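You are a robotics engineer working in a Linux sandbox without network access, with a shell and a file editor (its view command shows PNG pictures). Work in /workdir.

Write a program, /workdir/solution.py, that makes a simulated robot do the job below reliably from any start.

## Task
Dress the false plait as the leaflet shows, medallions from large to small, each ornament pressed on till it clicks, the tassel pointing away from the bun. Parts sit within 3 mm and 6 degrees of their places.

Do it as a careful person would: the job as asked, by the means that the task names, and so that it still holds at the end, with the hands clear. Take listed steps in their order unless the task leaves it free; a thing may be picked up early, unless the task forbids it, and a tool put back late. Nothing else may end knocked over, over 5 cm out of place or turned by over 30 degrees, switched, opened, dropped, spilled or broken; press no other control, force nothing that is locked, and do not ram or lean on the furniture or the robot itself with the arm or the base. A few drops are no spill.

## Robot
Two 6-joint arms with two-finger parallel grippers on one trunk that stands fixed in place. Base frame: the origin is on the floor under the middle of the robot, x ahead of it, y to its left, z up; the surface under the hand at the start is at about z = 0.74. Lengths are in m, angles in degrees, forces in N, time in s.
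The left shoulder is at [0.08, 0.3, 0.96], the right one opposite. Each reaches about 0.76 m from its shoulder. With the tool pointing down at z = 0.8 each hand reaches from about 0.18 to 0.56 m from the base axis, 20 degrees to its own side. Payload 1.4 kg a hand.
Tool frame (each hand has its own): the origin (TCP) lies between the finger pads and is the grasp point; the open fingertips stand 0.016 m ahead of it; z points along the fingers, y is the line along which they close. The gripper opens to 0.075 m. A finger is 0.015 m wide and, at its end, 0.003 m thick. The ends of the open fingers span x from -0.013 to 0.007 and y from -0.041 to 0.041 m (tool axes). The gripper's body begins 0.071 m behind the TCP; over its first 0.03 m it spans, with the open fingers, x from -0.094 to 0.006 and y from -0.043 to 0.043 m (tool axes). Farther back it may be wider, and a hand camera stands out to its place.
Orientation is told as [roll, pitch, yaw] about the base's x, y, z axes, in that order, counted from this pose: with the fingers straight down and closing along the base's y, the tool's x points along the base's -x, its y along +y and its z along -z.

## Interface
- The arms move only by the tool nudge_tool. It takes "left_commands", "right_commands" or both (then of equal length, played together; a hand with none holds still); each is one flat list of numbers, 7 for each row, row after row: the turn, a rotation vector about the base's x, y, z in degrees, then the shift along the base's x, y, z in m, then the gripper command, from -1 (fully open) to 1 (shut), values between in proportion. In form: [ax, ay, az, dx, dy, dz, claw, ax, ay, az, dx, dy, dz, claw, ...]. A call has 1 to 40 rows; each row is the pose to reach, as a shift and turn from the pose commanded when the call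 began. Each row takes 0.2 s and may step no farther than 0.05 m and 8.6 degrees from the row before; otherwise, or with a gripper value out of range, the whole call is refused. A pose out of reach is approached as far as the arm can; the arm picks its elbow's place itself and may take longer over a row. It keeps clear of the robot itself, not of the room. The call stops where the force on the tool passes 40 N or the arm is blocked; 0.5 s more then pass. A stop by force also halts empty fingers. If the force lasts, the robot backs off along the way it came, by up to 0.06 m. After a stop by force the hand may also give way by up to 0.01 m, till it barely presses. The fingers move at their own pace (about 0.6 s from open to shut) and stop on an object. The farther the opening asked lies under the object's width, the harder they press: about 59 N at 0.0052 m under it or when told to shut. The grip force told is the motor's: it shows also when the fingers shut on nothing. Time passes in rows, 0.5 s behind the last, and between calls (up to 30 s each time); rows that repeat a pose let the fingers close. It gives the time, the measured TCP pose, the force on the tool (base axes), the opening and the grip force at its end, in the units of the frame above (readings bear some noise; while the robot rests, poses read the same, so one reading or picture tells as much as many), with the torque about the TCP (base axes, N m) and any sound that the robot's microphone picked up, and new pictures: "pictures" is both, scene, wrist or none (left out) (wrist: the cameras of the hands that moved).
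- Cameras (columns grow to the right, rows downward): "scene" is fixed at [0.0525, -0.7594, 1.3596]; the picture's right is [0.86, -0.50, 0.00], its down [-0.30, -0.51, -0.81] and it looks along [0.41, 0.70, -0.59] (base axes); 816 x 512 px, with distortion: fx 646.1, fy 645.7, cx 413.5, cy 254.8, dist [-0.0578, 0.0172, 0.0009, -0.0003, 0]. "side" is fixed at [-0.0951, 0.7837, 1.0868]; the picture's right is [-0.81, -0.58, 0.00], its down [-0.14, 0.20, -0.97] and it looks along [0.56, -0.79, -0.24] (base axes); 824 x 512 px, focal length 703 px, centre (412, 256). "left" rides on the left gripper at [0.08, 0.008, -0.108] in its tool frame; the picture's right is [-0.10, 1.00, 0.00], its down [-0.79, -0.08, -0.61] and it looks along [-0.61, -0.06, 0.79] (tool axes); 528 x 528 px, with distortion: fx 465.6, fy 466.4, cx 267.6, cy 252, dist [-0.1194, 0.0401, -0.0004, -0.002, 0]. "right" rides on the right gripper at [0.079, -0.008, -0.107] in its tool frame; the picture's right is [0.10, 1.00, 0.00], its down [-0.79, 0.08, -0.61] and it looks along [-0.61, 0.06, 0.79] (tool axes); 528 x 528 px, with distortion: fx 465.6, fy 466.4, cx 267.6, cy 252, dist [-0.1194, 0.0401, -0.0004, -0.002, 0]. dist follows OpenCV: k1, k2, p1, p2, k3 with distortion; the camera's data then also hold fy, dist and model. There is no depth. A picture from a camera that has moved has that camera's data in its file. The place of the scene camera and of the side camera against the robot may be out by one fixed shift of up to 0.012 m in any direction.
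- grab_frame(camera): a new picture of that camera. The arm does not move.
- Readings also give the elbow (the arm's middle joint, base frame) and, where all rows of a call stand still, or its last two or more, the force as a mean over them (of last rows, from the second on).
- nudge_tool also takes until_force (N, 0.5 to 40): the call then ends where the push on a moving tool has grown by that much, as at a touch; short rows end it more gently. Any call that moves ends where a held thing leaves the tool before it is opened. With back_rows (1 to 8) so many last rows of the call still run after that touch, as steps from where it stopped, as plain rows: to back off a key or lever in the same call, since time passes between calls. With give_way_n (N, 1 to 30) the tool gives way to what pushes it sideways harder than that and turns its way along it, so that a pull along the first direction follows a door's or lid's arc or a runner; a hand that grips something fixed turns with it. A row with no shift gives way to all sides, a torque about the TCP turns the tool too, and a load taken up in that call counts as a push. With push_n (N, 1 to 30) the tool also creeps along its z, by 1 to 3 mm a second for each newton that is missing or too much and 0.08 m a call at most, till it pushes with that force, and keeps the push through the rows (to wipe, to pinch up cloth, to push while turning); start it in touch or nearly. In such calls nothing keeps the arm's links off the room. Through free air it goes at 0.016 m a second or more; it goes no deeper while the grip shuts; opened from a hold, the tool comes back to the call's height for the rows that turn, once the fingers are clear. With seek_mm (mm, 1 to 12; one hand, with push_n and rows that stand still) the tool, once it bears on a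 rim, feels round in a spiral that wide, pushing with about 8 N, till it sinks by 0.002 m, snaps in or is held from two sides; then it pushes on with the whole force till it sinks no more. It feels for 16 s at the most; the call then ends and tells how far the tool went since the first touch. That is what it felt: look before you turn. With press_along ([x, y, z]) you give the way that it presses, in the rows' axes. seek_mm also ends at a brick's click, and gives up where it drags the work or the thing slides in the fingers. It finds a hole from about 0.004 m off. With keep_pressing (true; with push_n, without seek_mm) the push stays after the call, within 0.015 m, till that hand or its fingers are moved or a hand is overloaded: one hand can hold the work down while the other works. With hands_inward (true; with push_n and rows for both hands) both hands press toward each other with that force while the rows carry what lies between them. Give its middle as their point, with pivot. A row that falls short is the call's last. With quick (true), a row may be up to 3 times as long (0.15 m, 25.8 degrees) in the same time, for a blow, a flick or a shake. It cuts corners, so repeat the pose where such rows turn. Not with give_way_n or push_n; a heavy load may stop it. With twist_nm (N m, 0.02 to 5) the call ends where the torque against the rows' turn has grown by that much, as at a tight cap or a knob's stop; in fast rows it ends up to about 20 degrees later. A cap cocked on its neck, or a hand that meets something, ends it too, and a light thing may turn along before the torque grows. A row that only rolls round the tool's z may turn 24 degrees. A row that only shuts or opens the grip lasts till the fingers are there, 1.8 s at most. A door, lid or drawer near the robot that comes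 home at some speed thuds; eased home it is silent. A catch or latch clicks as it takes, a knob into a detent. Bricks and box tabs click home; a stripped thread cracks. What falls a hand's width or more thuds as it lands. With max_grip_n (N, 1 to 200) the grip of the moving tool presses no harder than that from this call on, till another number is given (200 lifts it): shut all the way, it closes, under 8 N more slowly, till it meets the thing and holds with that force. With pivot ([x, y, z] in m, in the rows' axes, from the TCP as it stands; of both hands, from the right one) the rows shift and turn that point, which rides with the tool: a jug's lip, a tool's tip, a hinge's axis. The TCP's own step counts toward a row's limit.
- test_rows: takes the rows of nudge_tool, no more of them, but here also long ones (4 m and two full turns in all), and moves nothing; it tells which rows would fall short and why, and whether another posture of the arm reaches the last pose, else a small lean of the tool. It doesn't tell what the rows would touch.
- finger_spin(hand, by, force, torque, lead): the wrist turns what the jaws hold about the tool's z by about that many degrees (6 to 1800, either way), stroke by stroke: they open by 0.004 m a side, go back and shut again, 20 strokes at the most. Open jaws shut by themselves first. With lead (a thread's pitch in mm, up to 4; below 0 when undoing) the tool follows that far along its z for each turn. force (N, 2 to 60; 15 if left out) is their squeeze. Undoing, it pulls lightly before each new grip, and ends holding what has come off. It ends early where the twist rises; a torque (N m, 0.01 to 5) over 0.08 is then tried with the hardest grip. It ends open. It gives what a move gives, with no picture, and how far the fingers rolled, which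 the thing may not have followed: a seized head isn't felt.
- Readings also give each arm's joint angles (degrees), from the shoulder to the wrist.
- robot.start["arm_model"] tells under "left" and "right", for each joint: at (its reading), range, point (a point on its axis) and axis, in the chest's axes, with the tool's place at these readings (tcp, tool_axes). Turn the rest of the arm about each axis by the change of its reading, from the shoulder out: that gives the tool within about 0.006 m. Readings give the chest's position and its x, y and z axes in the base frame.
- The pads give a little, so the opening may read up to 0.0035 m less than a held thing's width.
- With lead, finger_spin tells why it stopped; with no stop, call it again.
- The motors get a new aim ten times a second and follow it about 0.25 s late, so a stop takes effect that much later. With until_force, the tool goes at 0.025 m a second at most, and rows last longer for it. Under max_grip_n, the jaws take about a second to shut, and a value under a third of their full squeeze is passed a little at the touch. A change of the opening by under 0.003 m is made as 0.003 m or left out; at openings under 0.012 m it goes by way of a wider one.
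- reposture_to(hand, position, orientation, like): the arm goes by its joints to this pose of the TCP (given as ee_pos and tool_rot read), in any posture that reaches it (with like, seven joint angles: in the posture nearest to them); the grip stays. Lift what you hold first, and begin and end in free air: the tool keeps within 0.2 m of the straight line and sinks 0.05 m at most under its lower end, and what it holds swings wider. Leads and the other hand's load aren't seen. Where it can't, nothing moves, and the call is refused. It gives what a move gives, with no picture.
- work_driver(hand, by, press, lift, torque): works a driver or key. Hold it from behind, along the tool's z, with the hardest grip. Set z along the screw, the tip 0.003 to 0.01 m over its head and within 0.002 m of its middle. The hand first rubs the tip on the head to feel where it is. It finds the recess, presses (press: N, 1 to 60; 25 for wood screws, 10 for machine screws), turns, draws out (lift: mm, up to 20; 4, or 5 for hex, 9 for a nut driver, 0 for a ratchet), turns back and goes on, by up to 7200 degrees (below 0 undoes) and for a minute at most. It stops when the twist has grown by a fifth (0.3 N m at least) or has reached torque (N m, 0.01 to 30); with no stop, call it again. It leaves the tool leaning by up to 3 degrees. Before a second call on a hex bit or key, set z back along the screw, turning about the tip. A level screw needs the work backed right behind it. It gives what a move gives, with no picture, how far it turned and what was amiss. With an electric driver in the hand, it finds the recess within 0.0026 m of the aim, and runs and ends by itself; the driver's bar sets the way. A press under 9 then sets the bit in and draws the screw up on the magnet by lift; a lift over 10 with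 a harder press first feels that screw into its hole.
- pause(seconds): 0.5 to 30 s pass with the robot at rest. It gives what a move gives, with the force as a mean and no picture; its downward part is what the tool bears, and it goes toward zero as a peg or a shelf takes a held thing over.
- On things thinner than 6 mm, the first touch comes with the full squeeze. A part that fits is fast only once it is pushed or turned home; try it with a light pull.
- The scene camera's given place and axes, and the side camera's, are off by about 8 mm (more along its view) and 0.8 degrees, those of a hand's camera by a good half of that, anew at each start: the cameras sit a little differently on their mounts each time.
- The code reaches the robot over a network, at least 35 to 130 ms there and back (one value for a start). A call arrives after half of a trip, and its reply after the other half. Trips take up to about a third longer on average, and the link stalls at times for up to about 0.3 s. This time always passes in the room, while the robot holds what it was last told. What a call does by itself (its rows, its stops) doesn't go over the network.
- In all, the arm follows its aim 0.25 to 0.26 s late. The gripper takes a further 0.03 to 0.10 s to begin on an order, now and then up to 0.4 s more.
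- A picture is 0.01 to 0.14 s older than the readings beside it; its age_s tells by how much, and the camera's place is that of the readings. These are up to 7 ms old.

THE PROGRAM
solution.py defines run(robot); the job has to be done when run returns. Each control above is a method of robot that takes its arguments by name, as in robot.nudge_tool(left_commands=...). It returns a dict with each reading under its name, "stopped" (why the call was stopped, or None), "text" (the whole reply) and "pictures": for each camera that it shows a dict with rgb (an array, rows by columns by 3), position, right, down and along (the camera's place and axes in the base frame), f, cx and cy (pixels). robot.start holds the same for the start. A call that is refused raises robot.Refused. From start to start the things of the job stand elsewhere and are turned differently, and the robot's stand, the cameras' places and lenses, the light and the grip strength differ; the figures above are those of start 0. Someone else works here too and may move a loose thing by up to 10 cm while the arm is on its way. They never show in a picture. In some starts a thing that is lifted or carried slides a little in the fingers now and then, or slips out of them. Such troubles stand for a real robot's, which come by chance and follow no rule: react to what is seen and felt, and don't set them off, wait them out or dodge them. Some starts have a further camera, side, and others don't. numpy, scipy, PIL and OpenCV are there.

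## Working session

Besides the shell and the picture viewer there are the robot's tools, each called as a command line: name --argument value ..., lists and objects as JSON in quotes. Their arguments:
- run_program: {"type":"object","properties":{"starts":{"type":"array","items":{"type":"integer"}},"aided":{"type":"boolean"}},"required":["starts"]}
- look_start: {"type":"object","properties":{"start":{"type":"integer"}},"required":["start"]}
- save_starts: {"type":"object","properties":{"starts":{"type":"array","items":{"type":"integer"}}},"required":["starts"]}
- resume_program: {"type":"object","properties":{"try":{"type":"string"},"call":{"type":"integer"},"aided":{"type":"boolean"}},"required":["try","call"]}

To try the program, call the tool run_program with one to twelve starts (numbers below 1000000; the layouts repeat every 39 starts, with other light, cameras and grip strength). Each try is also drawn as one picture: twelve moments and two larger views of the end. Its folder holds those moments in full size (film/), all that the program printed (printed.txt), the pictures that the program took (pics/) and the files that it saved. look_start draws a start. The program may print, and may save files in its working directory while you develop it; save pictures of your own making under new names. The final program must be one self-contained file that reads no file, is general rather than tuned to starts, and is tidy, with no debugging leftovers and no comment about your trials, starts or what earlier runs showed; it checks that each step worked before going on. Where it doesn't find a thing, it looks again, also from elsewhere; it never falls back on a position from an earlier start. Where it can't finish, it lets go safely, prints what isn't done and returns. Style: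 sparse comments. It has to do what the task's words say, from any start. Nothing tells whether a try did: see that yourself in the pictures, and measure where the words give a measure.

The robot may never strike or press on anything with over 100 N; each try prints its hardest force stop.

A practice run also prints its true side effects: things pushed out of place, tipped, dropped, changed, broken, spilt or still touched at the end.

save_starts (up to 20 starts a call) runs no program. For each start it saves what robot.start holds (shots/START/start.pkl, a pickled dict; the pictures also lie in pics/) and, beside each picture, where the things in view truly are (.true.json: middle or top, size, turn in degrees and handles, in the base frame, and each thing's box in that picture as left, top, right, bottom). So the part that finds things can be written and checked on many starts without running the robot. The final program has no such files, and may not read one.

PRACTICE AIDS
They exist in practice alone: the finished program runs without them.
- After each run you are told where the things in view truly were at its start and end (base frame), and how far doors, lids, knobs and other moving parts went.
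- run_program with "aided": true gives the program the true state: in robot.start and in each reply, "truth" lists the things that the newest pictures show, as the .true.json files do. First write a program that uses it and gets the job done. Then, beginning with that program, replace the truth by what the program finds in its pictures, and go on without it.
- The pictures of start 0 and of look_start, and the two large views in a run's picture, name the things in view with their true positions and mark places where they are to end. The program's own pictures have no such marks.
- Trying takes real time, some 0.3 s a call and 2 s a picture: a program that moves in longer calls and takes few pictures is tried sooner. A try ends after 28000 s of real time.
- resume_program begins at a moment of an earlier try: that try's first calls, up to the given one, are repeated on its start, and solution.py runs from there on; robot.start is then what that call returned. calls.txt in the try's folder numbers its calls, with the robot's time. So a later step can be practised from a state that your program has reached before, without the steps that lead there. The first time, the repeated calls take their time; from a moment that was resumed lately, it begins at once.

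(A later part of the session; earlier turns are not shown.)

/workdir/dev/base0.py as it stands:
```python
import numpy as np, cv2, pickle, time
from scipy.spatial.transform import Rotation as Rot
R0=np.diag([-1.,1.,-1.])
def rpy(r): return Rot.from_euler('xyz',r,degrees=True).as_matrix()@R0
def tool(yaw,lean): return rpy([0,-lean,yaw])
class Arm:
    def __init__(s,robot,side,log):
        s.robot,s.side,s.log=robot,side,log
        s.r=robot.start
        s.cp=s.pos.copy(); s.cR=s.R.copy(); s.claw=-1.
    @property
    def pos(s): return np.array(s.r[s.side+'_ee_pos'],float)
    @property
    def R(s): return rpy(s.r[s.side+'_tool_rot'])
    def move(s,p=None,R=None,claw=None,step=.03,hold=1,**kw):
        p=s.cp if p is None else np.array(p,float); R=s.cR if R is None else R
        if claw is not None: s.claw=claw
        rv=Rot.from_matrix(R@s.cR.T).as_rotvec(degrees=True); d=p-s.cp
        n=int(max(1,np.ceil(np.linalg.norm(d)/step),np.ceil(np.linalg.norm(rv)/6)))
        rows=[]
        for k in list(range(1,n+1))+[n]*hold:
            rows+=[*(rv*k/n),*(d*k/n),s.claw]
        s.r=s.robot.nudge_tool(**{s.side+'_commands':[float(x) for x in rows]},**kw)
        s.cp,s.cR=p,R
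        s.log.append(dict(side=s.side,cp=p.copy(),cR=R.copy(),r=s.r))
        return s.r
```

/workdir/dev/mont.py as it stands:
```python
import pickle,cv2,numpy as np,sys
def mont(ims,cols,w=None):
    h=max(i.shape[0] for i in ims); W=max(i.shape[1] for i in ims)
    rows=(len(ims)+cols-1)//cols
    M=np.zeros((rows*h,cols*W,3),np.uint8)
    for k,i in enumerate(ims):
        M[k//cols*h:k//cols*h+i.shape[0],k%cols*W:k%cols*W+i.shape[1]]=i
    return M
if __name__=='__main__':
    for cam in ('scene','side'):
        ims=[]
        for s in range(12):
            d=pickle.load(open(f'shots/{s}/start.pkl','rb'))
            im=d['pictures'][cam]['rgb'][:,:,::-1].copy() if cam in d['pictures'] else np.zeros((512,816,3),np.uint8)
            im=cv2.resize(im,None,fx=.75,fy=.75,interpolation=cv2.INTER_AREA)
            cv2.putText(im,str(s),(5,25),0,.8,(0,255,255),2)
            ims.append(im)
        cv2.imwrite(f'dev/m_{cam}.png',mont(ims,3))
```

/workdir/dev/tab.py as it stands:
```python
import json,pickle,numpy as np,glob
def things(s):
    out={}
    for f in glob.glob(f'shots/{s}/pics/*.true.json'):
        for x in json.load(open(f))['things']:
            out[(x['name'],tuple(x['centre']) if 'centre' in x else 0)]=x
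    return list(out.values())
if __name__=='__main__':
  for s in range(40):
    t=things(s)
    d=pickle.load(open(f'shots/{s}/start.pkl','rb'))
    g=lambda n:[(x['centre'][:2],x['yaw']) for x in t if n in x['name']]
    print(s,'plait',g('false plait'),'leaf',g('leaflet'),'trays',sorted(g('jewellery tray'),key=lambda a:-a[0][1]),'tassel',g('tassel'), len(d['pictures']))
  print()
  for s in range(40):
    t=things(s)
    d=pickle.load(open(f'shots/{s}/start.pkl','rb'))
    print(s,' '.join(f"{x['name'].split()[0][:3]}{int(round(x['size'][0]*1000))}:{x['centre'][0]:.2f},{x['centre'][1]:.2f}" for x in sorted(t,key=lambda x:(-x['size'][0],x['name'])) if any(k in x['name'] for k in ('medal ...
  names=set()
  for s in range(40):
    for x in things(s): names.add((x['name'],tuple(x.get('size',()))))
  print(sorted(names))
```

View /workdir/dev/a.png

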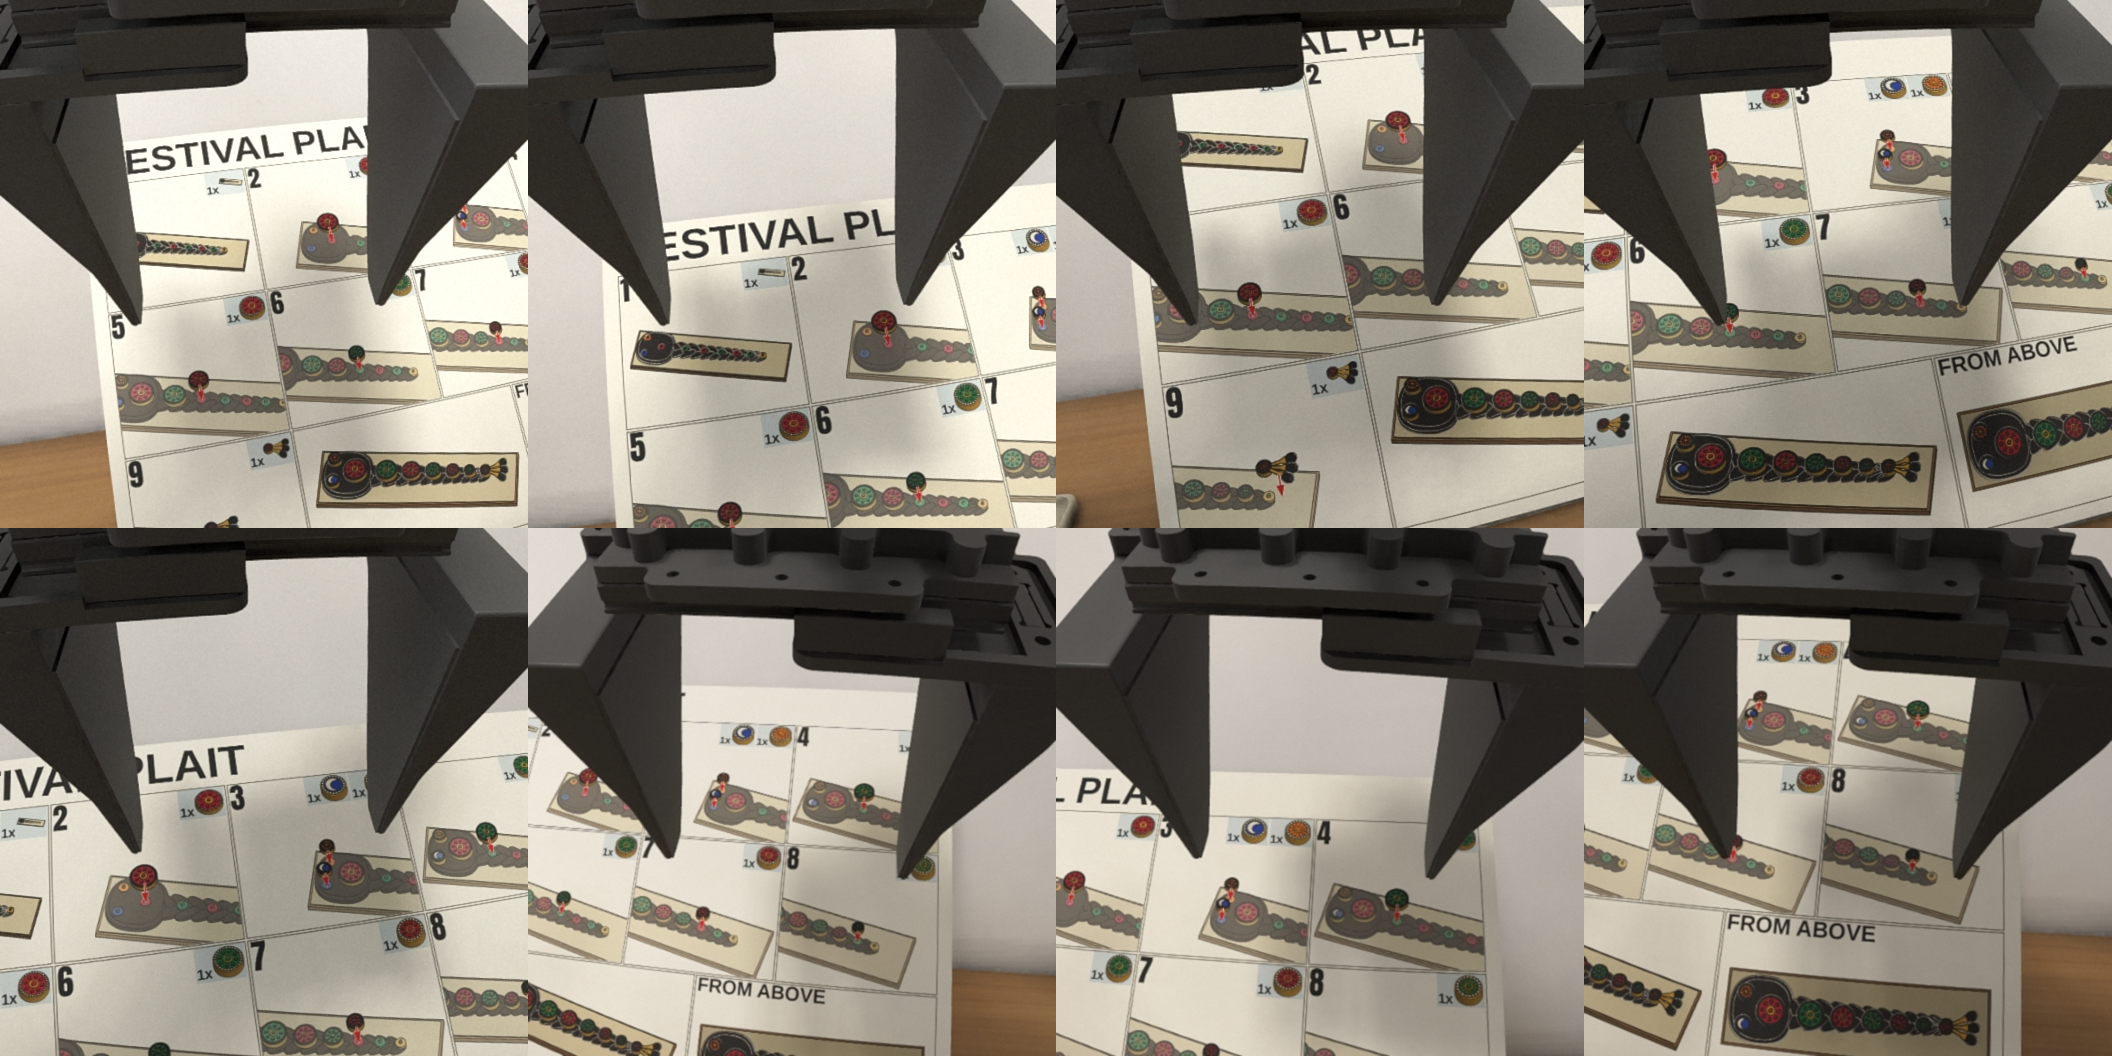

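View /workdir/dev/b.png

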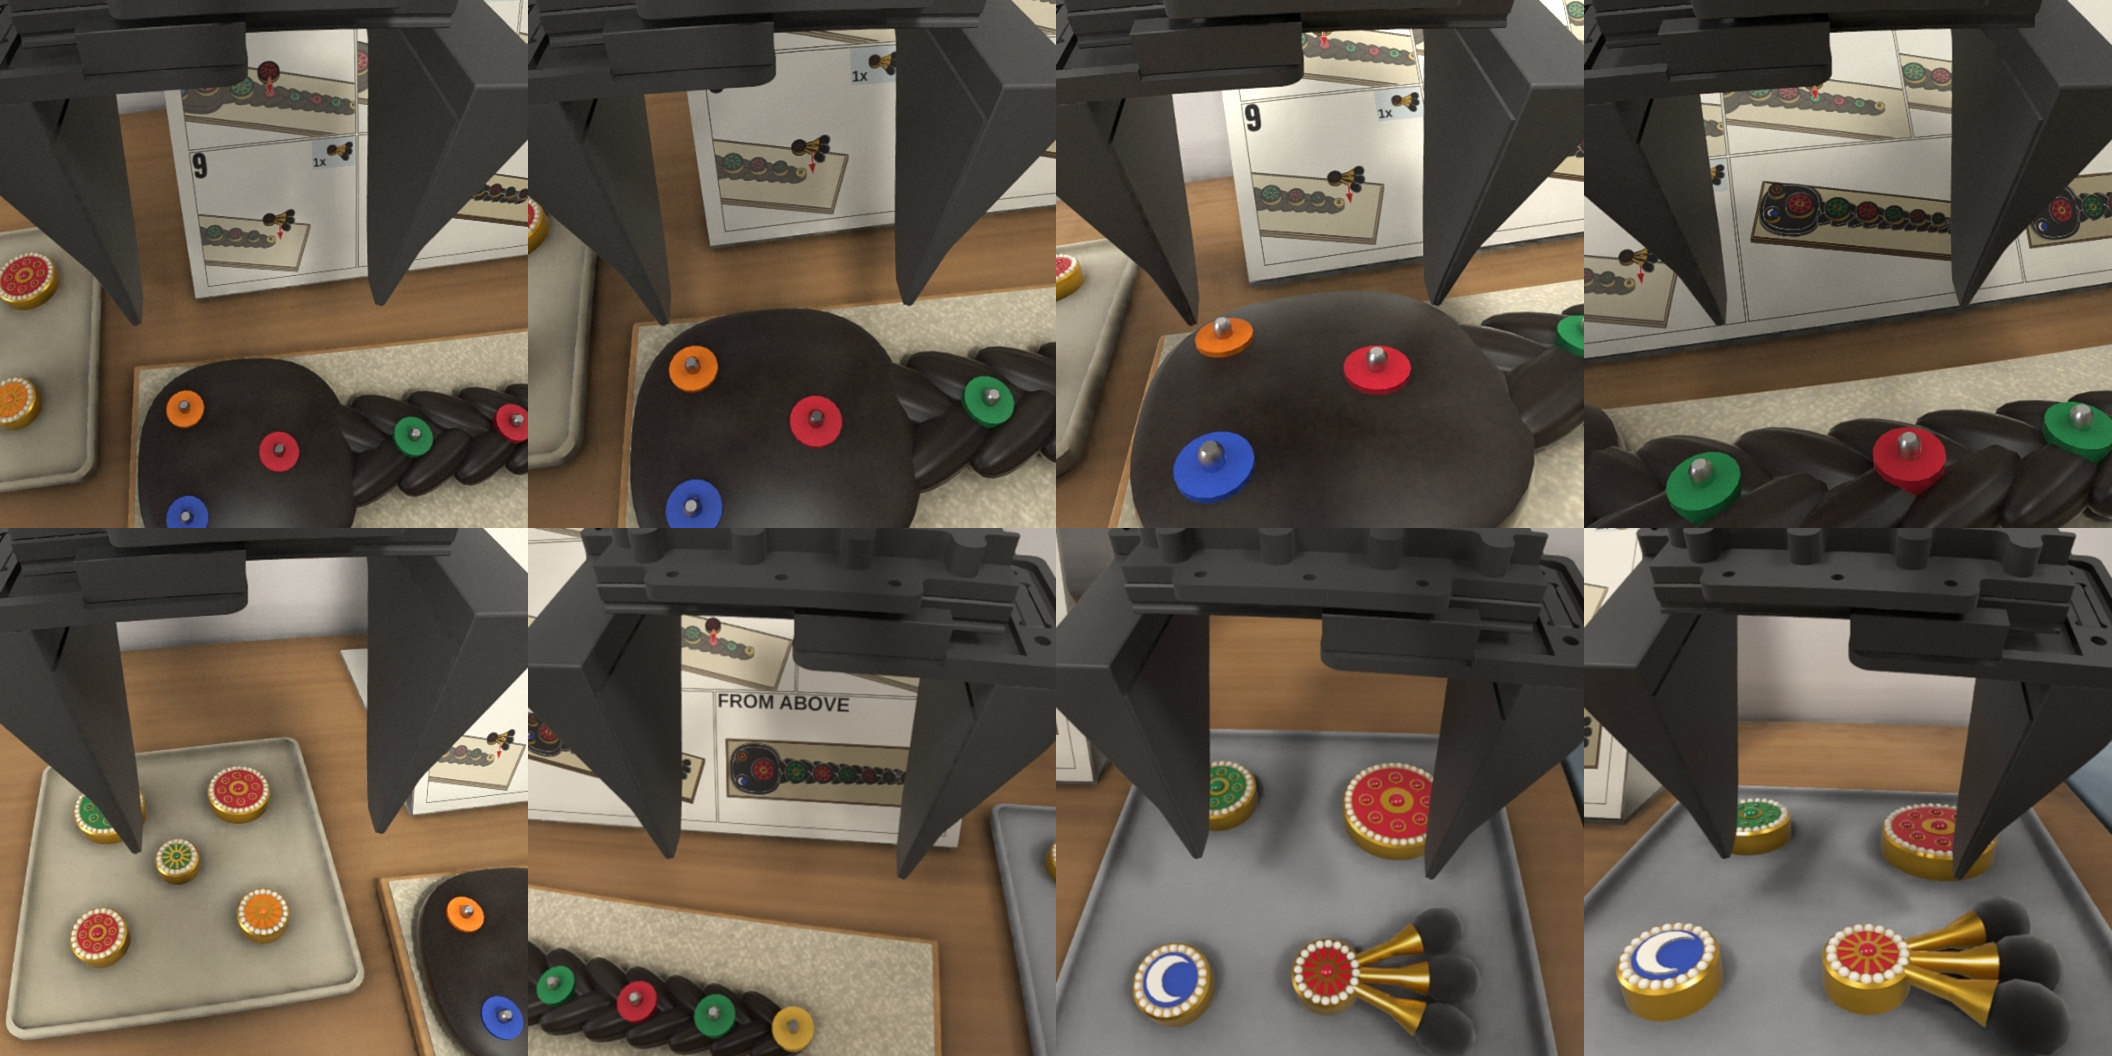

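View /workdir/runs/004_start0/film.png

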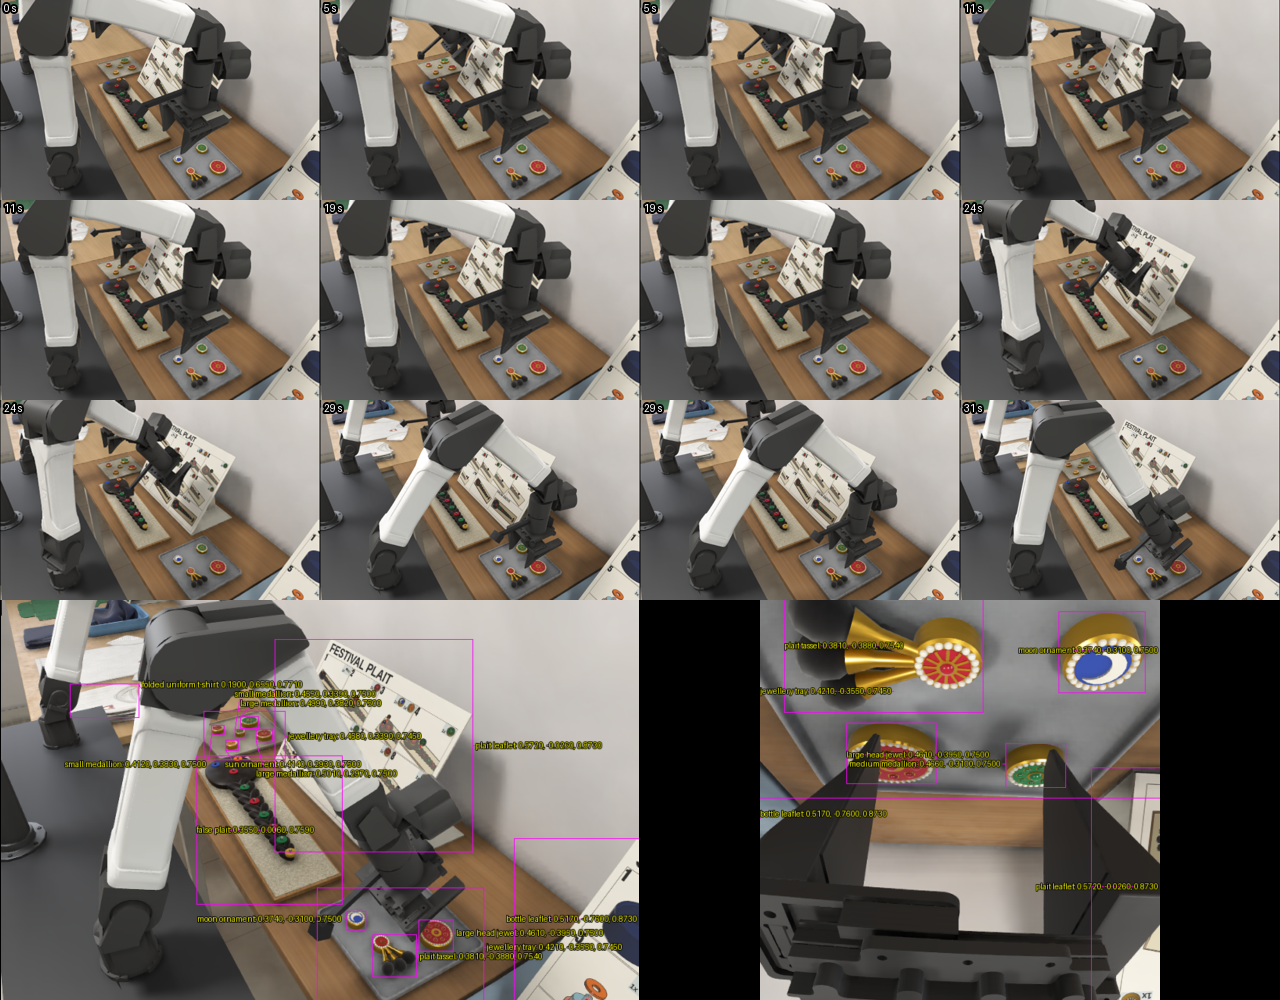

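```bash
cd /workdir && python3 -c "
import sys;sys.path.insert(0,'dev')
from mont import *
log=pickle.load(open('runs/004_start0/log.pkl','rb'))
ims=[e['r']['pictures'][e['side']]['rgb'][::-1,::-1,::-1].copy() for e in log]
z=lambda i,x,y,w,h,k:cv2.resize(ims[i][y:y+h,x:x+w],None,fx=k,fy=k,interpolation=cv2.INTER_CUBIC)
cv2.imwrite('dev/a.png',mont([z(12,135,428,280,100,5),z(3,65,420,290,100,5),z(14,65,370,380,150,3.7)],1))
"
```

```text
(no output)
```

View /workdir/dev/a.png

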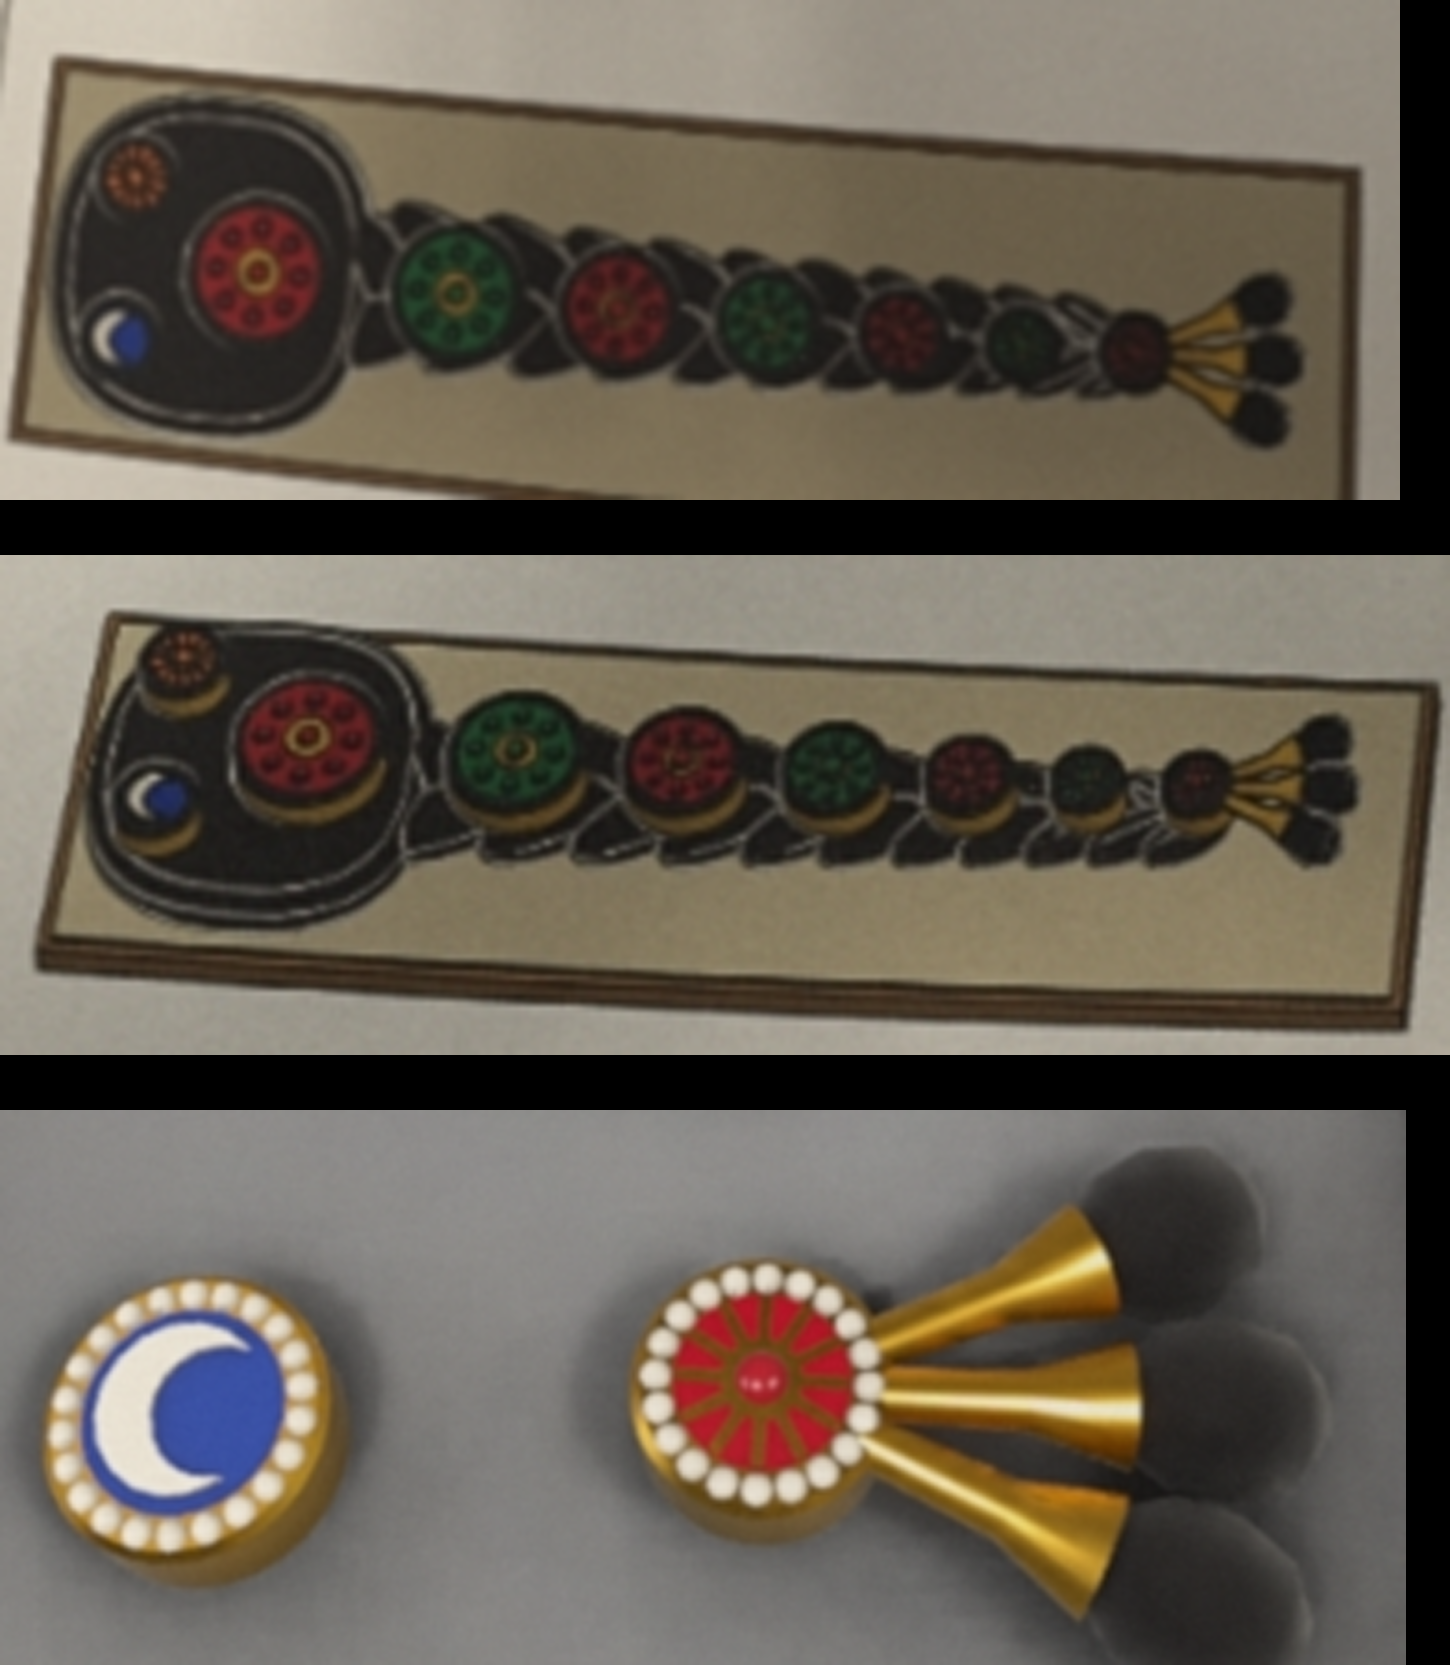

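```bash
cd /workdir
cat > dev/kin0.py <<'E'
import pickle,numpy as np
from scipy.spatial.transform import Rotation as Rot
np.set_printoptions(precision=4,suppress=True,linewidth=160)
def zero(m,q0):
    at=np.radians(m['at']); P=np.array(m['point']); A=np.array(m['axis'],float)
    tcp=np.array(m['tcp']); T=np.array(m['tool_axes']).T
    for j in range(7):
        if j==2: continue
        R=Rot.from_rotvec(A[j]/np.linalg.norm(A[j])*(np.radians(q0[j])-at[j])).as_matrix()
        for k in range(j+1,7):
            P[k]=P[j]+R@(P[k]-P[j]); A[k]=R@A[k]
        tcp=P[j]+R@(tcp-P[j]); T=R@T
    return np.vstack([P,A,tcp,T.T])
for side in ('left','right'):
    Z=np.array([zero(pickle.load(open(f'shots/{s}/start.pkl','rb'))['arm_model'][side],[0,0,0,90,90,90,0]) for s in range(40)])
    print(side);print(np.hstack([Z.mean(0),Z.std(0)]).round(5))
for s in range(6):
    d=pickle.load(open(f'shots/{s}/start.pkl','rb'))
    for side in ('left','right'):
        p=d['pictures'][side]; T=np.array(d['arm_model'][side]['tool_axes'])
        print(s,side,T@(p['position']-d[side+'_ee_pos']),T@p['right'],T@p['along'],p['f'],p['fy'],p['cx'],p['cy'],p['dist'],p['rgb'].shape,d['chest position'])
E
python3 dev/kin0.py
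```

```text
left
[[ 0.06    0.3    -0.0409  0.      0.      0.    ]
 [ 0.08    0.3    -0.      0.      0.      0.    ]
 [ 0.08    0.3    -0.      0.      0.      0.    ]
 [ 0.08    0.3     0.264   0.      0.      0.    ]
 [ 0.325   0.3     0.324   0.      0.      0.    ]
 [ 0.3645  0.3     0.25    0.      0.      0.    ]
 [ 0.325   0.3     0.2147  0.      0.      0.    ]
 [ 0.      0.     -1.      0.      0.      0.    ]
 [ 0.      1.      0.      0.0001  0.      0.    ]
 [ 0.      0.      0.      0.      0.      0.    ]
 [ 0.      1.     -0.      0.0001  0.      0.    ]
 [ 0.      1.     -0.      0.0001  0.      0.    ]
 [ 1.     -0.      0.      0.      0.0001  0.0001]
 [-0.     -0.      1.      0.0001  0.0001  0.    ]
 [ 0.281   0.3     0.0837  0.      0.      0.    ]
 [-1.     -0.     -0.      0.      0.0001  0.0001]
 [ 0.      1.      0.      0.0001  0.      0.0001]
 [ 0.      0.     -1.      0.0001  0.0001  0.    ]]
right
[[ 0.06   -0.3    -0.0409  0.      0.      0.    ]
 [ 0.08   -0.3    -0.      0.      0.      0.    ]
 [ 0.08   -0.3    -0.      0.      0.      0.    ]
 [ 0.08   -0.3     0.264   0.      0.      0.    ]
 [ 0.325  -0.3     0.324   0.      0.      0.    ]
 [ 0.3645 -0.3     0.25    0.      0.      0.    ]
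 [ 0.325  -0.3     0.2147  0.      0.      0.    ]
 [ 0.      0.      1.      0.      0.      0.    ]
 [ 0.      1.      0.      0.0001  0.      0.    ]
 [ 0.      0.      0.      0.      0.      0.    ]
 [ 0.      1.     -0.      0.0001  0.      0.    ]
 [ 0.      1.     -0.      0.0001  0.      0.    ]
 [-1.     -0.     -0.      0.      0.0001  0.0001]
 [ 0.      0.     -1.      0.0001  0.0001  0.    ]
 [ 0.281  -0.3     0.0837  0.      0.      0.    ]
 [-1.     -0.     -0.      0.      0.0001  0.0001]
 [ 0.      1.     -0.      0.0001  0.      0.0001]
 [ 0.      0.     -1.      0.0001  0.0001  0.    ]]
0 left [ 0.0786  0.008  -0.1075] [-0.099   0.9951  0.001 ] [-0.6094 -0.0614  0.7905] 465.6 466.4 267.6 252.0 [-0.1194  0.0401 -0.0004 -0.002   0.    ] (528, 528, 3) [-0.0002, 0.0001, 0.9601]
0 right [ 0.079  -0.0081 -0.1072] [0.0958 0.9954 0.0009] [-0.6092  0.058   0.7908] 465.6 466.4 267.6 252.0 [-0.1194  0.0401 -0.0004 -0.002   0.    ] (528, 528, 3) [-0.0002, 0.0001, 0.9601]
1 left [ 0.079   0.0071 -0.1077] [-0.0962  0.9954  0.0006] [-0.6094 -0.0592  0.7908] 465.6 466.4 267.6 252.0 [-0.1194  0.0401 -0.0004 -0.002   0.    ] (528, 528, 3) [0.0001, -0.0001, 0.96]
1 right [ 0.0803 -0.0078 -0.1082] [0.0986 0.9951 0.0007] [-0.6093  0.0597  0.7907] 465.6 466.4 267.6 252.0 [-0.1194  0.0401 -0.0004 -0.002   0.    ] (528, 528, 3) [0.0001, -0.0001, 0.96]
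2 left [ 0.0791  0.0081 -0.1075] [-0.0974  0.9952 -0.0001] [-0.6105 -0.0597  0.7897] 465.6 466.4 267.6 252.0 [-0.1194  0.0401 -0.0004 -0.002   0.    ] (528, 528, 3) [-0.0, 0.0001, 0.9599]
2 right [ 0.0798 -0.008  -0.1083] [0.0973 0.9952 0.0003] [-0.6104  0.0594  0.7899] 465.6 466.4 267.6 252.0 [-0.1194  0.0401 -0.0004 -0.002   0.    ] (528, 528, 3) [-0.0, 0.0001, 0.9599]
3 left [ 0.0805  0.0084 -0.1078] [-0.0968  0.9953  0.0009] [-0.6097 -0.06    0.7904] 465.6 466.4 267.6 252.0 [-0.1194  0.0401 -0.0004 -0.002   0.    ] (528, 528, 3) [-0.0001, 0.0001, 0.96]
3 right [ 0.0793 -0.0078 -0.1085] [0.0981 0.9953 0.0006] [-0.6094  0.0594  0.7907] 465.6 466.4 267.6 252.0 [-0.1194  0.0401 -0.0004 -0.002   0.    ] (528, 528, 3) [-0.0001, 0.0001, 0.96]
4 left [ 0.0805  0.0089 -0.1074] [-0.0977  0.9952 -0.0006] [-0.6105 -0.0593  0.7899] 465.6 466.4 267.6 252.0 [-0.1194  0.0401 -0.0004 -0.002   0.    ] (528, 528, 3) [-0.0001, 0.0, 0.96]
4 right [ 0.0792 -0.0077 -0.1085] [ 0.0974  0.9952 -0.0002] [-0.6104  0.0599  0.7897] 465.6 466.4 267.6 252.0 [-0.1194  0.0401 -0.0004 -0.002   0.    ] (528, 528, 3) [-0.0001, 0.0, 0.96]
5 left [ 0.0808  0.0072 -0.1078] [-0.096   0.9954 -0.0014] [-0.609  -0.0576  0.791 ] 465.6 466.4 267.6 252.0 [-0.1194  0.0401 -0.0004 -0.002   0.    ] (528, 528, 3) [0.0001, 0.0001, 0.9603]
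5 right [ 0.0799 -0.0074 -0.1085] [ 0.0992  0.9951 -0.0016] [-0.6088  0.062   0.7909] 465.6 466.4 267.6 252.0 [-0.1194  0.0401 -0.0004 -0.002   0.    ] (528, 528, 3) [0.0001, 0.0001, 0.9603]
```

```bash
cd /workdir && cat > dev/kin.py <<'E'
import numpy as np
from scipy.spatial.transform import Rotation as Rot
JP=np.array([[.06,0,.9191],[.08,0,.96],[.08,0,1.224],[.325,0,1.284],[.3645,0,1.21],[.325,0,1.1747]])
JA=np.array([[0,0,1.],[0,1,0],[0,1,0],[0,1,0],[1,0,0],[0,0,1]])
TCP0=np.array([.281,0,1.0437]); R0=np.diag([-1.,1.,-1.])
SY={'left':.3,'right':-.3}
def rotv(v): return Rot.from_rotvec(v).as_matrix()
def fk(side,q,jac=False):
    R=np.eye(3); t=np.array([0,SY[side],0.]); P=[];A=[]
    for p,a,x in zip(JP,JA,q):
        P.append(R@p+t);A.append(R@a)
        Q=rotv(a*x); t=t+R@(p-Q@p); R=R@Q
    pos=R@TCP0+t
    if jac:
        A=np.array(A); return pos,R@R0,np.vstack([np.cross(A,pos-np.array(P)).T,A.T])
    return pos,R@R0
def ik(side,p,R,q):
    q=np.array(q,float)
    for _ in range(50):
        a,B,J=fk(side,q,True)
        e=np.r_[p-a,Rot.from_matrix(R@B.T).as_rotvec()]
        if np.abs(e).max()<1e-7:break
        d=np.linalg.solve(J.T@J+1e-6*np.eye(6),J.T@e); q+=d*min(1,.3/np.abs(d).max())
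    return q
def qread(side,r):
    a=np.array(r[side+'_joint angles'],float)[[0,1,3,4,5,6]]-[0,0,90,90,90,0]
    return np.radians(a*([-1,1,1,1,1,1] if side=='left' else [1,1,1,1,-1,-1]))
E
cat dev/base0.py dev/kin.py > solution.py; cat >> solution.py <<'E'
def run(robot):
    log=[]
    L=Arm(robot,'left',log)
    p=np.array([0.45,0.3,0.86])
    L.move(p,tool(0,20))
    L.move(hold=5)
    L.move(hold=15)
    for ax in (2,0,1):
        for d in [.002]*6+[-.002]*12+[.002]*6:
            p=p.copy(); p[ax]+=d; L.move(p)
    for y,l in [(0,21),(0,22),(0,23),(0,24),(0,23),(0,22),(0,21),(0,20),(0,19),(0,18),(1,18),(2,18),(3,18),(4,18),(3,18),(2,18),(1,18),(0,18),(-1,18)]:
        L.move(p,tool(y,l))
    rng=np.random.default_rng(0)
    for k in range(60):
        L.move(np.array([.37,.33,.9])+rng.uniform(-1,1,3)*[.06,.08,.04],rotv(np.radians([rng.uniform(-10,10),0,0]))@tool(rng.uniform(-30,30),rng.uniform(0,30)),step=rng.choice([.005,.03]),hold=2)
    pickle.dump(log,open('log.pkl','wb'))
E
```

```text
(no output)
```

run_program --starts '[0,2]'

```text
start 0: the program ran to its end; ended at 289 s after 154 calls; force stops 0; side effects: none; picture: runs/005_start0/film.png
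truly, at the start (base frame, m): false plait middle [0.355, 0.006, 0.759], turned -93.0 degrees; large head jewel middle [0.461, -0.395, 0.75], turned -90.0 degrees; sun ornament middle [0.414, 0.293, 0.75], turned -89.0 degrees; moon ornament middle [0.374, -0.31, 0.75], turned -90.0 degrees; large medallion middle [0.499, 0.382, 0.75], turned -89.0 degrees; large medallion middle [0.501, 0.297, 0.75], turned -89.0 degrees; medium medallion middle [0.466, -0.31, 0.75], turned -90.0 degrees; small medallion middle [0.412, 0.383, 0.75], turned -89.0 degrees; small medallion middle [0.455, 0.339, 0.75], turned -89.0 degrees; plait tassel middle [0.381, -0.388, 0.754], turned -90.0 degrees; jewellery tray middle [0.458, 0.339, 0.745], turned -89.0 degrees; jewellery tray middle [0.421, -0.355, 0.745], turned -90.0 degrees; school bottle middle [0.318, -0.63, 0.813], turned -90.0 degrees; plait leaflet middle [0.572, -0.026, 0.873], turned -90.0 degrees; folded uniform t-shirt middle [0.19, 0.655, 0.771], turned -89.0 degrees; folded uniform t-shirt middle [0.193, 0.659, 0.75], turned -91.0 degrees
truly, at the end (base frame, m): false plait middle [0.355, 0.006, 0.759], turned -93.0 degrees; large head jewel middle [0.461, -0.395, 0.75], turned -90.0 degrees; sun ornament middle [0.414, 0.293, 0.75], turned -89.0 degrees; moon ornament middle [0.374, -0.31, 0.75], turned -90.0 degrees; large medallion middle [0.499, 0.382, 0.75], turned -89.0 degrees; large medallion middle [0.501, 0.297, 0.75], turned -89.0 degrees; medium medallion middle [0.466, -0.31, 0.75], turned -90.0 degrees; small medallion middle [0.412, 0.383, 0.75], turned -89.0 degrees; small medallion middle [0.455, 0.339, 0.75], turned -89.0 degrees; plait tassel middle [0.381, -0.388, 0.754], turned -90.0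 degrees; jewellery tray middle [0.458, 0.339, 0.745], turned -89.0 degrees; jewellery tray middle [0.421, -0.355, 0.745], turned -90.0 degrees; school bottle middle [0.318, -0.63, 0.813], turned -90.0 degrees; folded uniform t-shirt middle [0.19, 0.655, 0.771], turned -89.0 degrees; folded uniform t-shirt middle [0.193, 0.659, 0.75], turned -91.0 degrees; plait leaflet middle [0.572, -0.026, 0.873], turned -90.0 degrees

start 2: the program ran to its end; ended at 284 s after 154 calls; force stops 0; side effects: none; picture: runs/005_start2/film.png
truly, at the start (base frame, m): false plait middle [0.421, -0.013, 0.759], turned -94.0 degrees; large head jewel middle [0.495, -0.411, 0.75], turned -91.0 degrees; sun ornament middle [0.396, 0.311, 0.75], turned -81.0 degrees; moon ornament middle [0.411, -0.324, 0.75], turned -91.0 degrees; large medallion middle [0.468, 0.411, 0.75], turned -81.0 degrees; large medallion middle [0.483, 0.327, 0.75], turned -81.0 degrees; medium medallion middle [0.503, -0.326, 0.75], turned -91.0 degrees; small medallion middle [0.382, 0.4, 0.75], turned -81.0 degrees; small medallion middle [0.431, 0.362, 0.75], turned -81.0 degrees; plait tassel middle [0.416, -0.402, 0.754], turned -91.0 degrees; jewellery tray middle [0.456, -0.37, 0.745], turned -91.0 degrees; school bottle middle [0.368, -0.63, 0.813], turned -90.0 degrees; drinking spout middle [0.218, -0.58, 0.755], turned 90.0 degrees; jewellery tray middle [0.434, 0.362, 0.745], turned -81.0 degrees; screw lid middle [0.273, -0.645, 0.761], turned 90.0 degrees; plait leaflet middle [0.627, 0.019, 0.873], turned -87.0 degrees
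truly, at the end (base frame, m): false plait middle [0.421, -0.013, 0.759], turned -94.0 degrees; large head jewel middle [0.495, -0.411, 0.75], turned -91.0 degrees; sun ornament middle [0.396, 0.311, 0.75], turned -81.0 degrees; moon ornament middle [0.411, -0.324, 0.75], turned -91.0 degrees; large medallion middle [0.468, 0.411, 0.75], turned -81.0 degrees; large medallion middle [0.483, 0.327, 0.75], turned -81.0 degrees; medium medallion middle [0.503, -0.326, 0.75], turned -91.0 degrees; small medallion middle [0.382, 0.4, 0.75], turned -81.0 degrees; small medallion middle [0.431, 0.362, 0.75], turned -81.0 degrees; plait tassel middle [0.416, -0.402, 0.754], turned -91.0 degrees; jewellery tray middle [0.434, 0.362, 0.745], turned -81.0 degrees; jewellery tray middle [0.456, -0.37, 0.745], turned -91.0 degrees; school bottle middle [0.368, -0.63, 0.813], turned -90.0 degrees; drinking spout middle [0.218, -0.58, 0.755], turned 90.0 degrees; screw lid middle [0.273, -0.645, 0.761], turned 90.0 degrees; folded uniform t-shirt middle [0.24, 0.655, 0.771], turned -89.0 degrees
```

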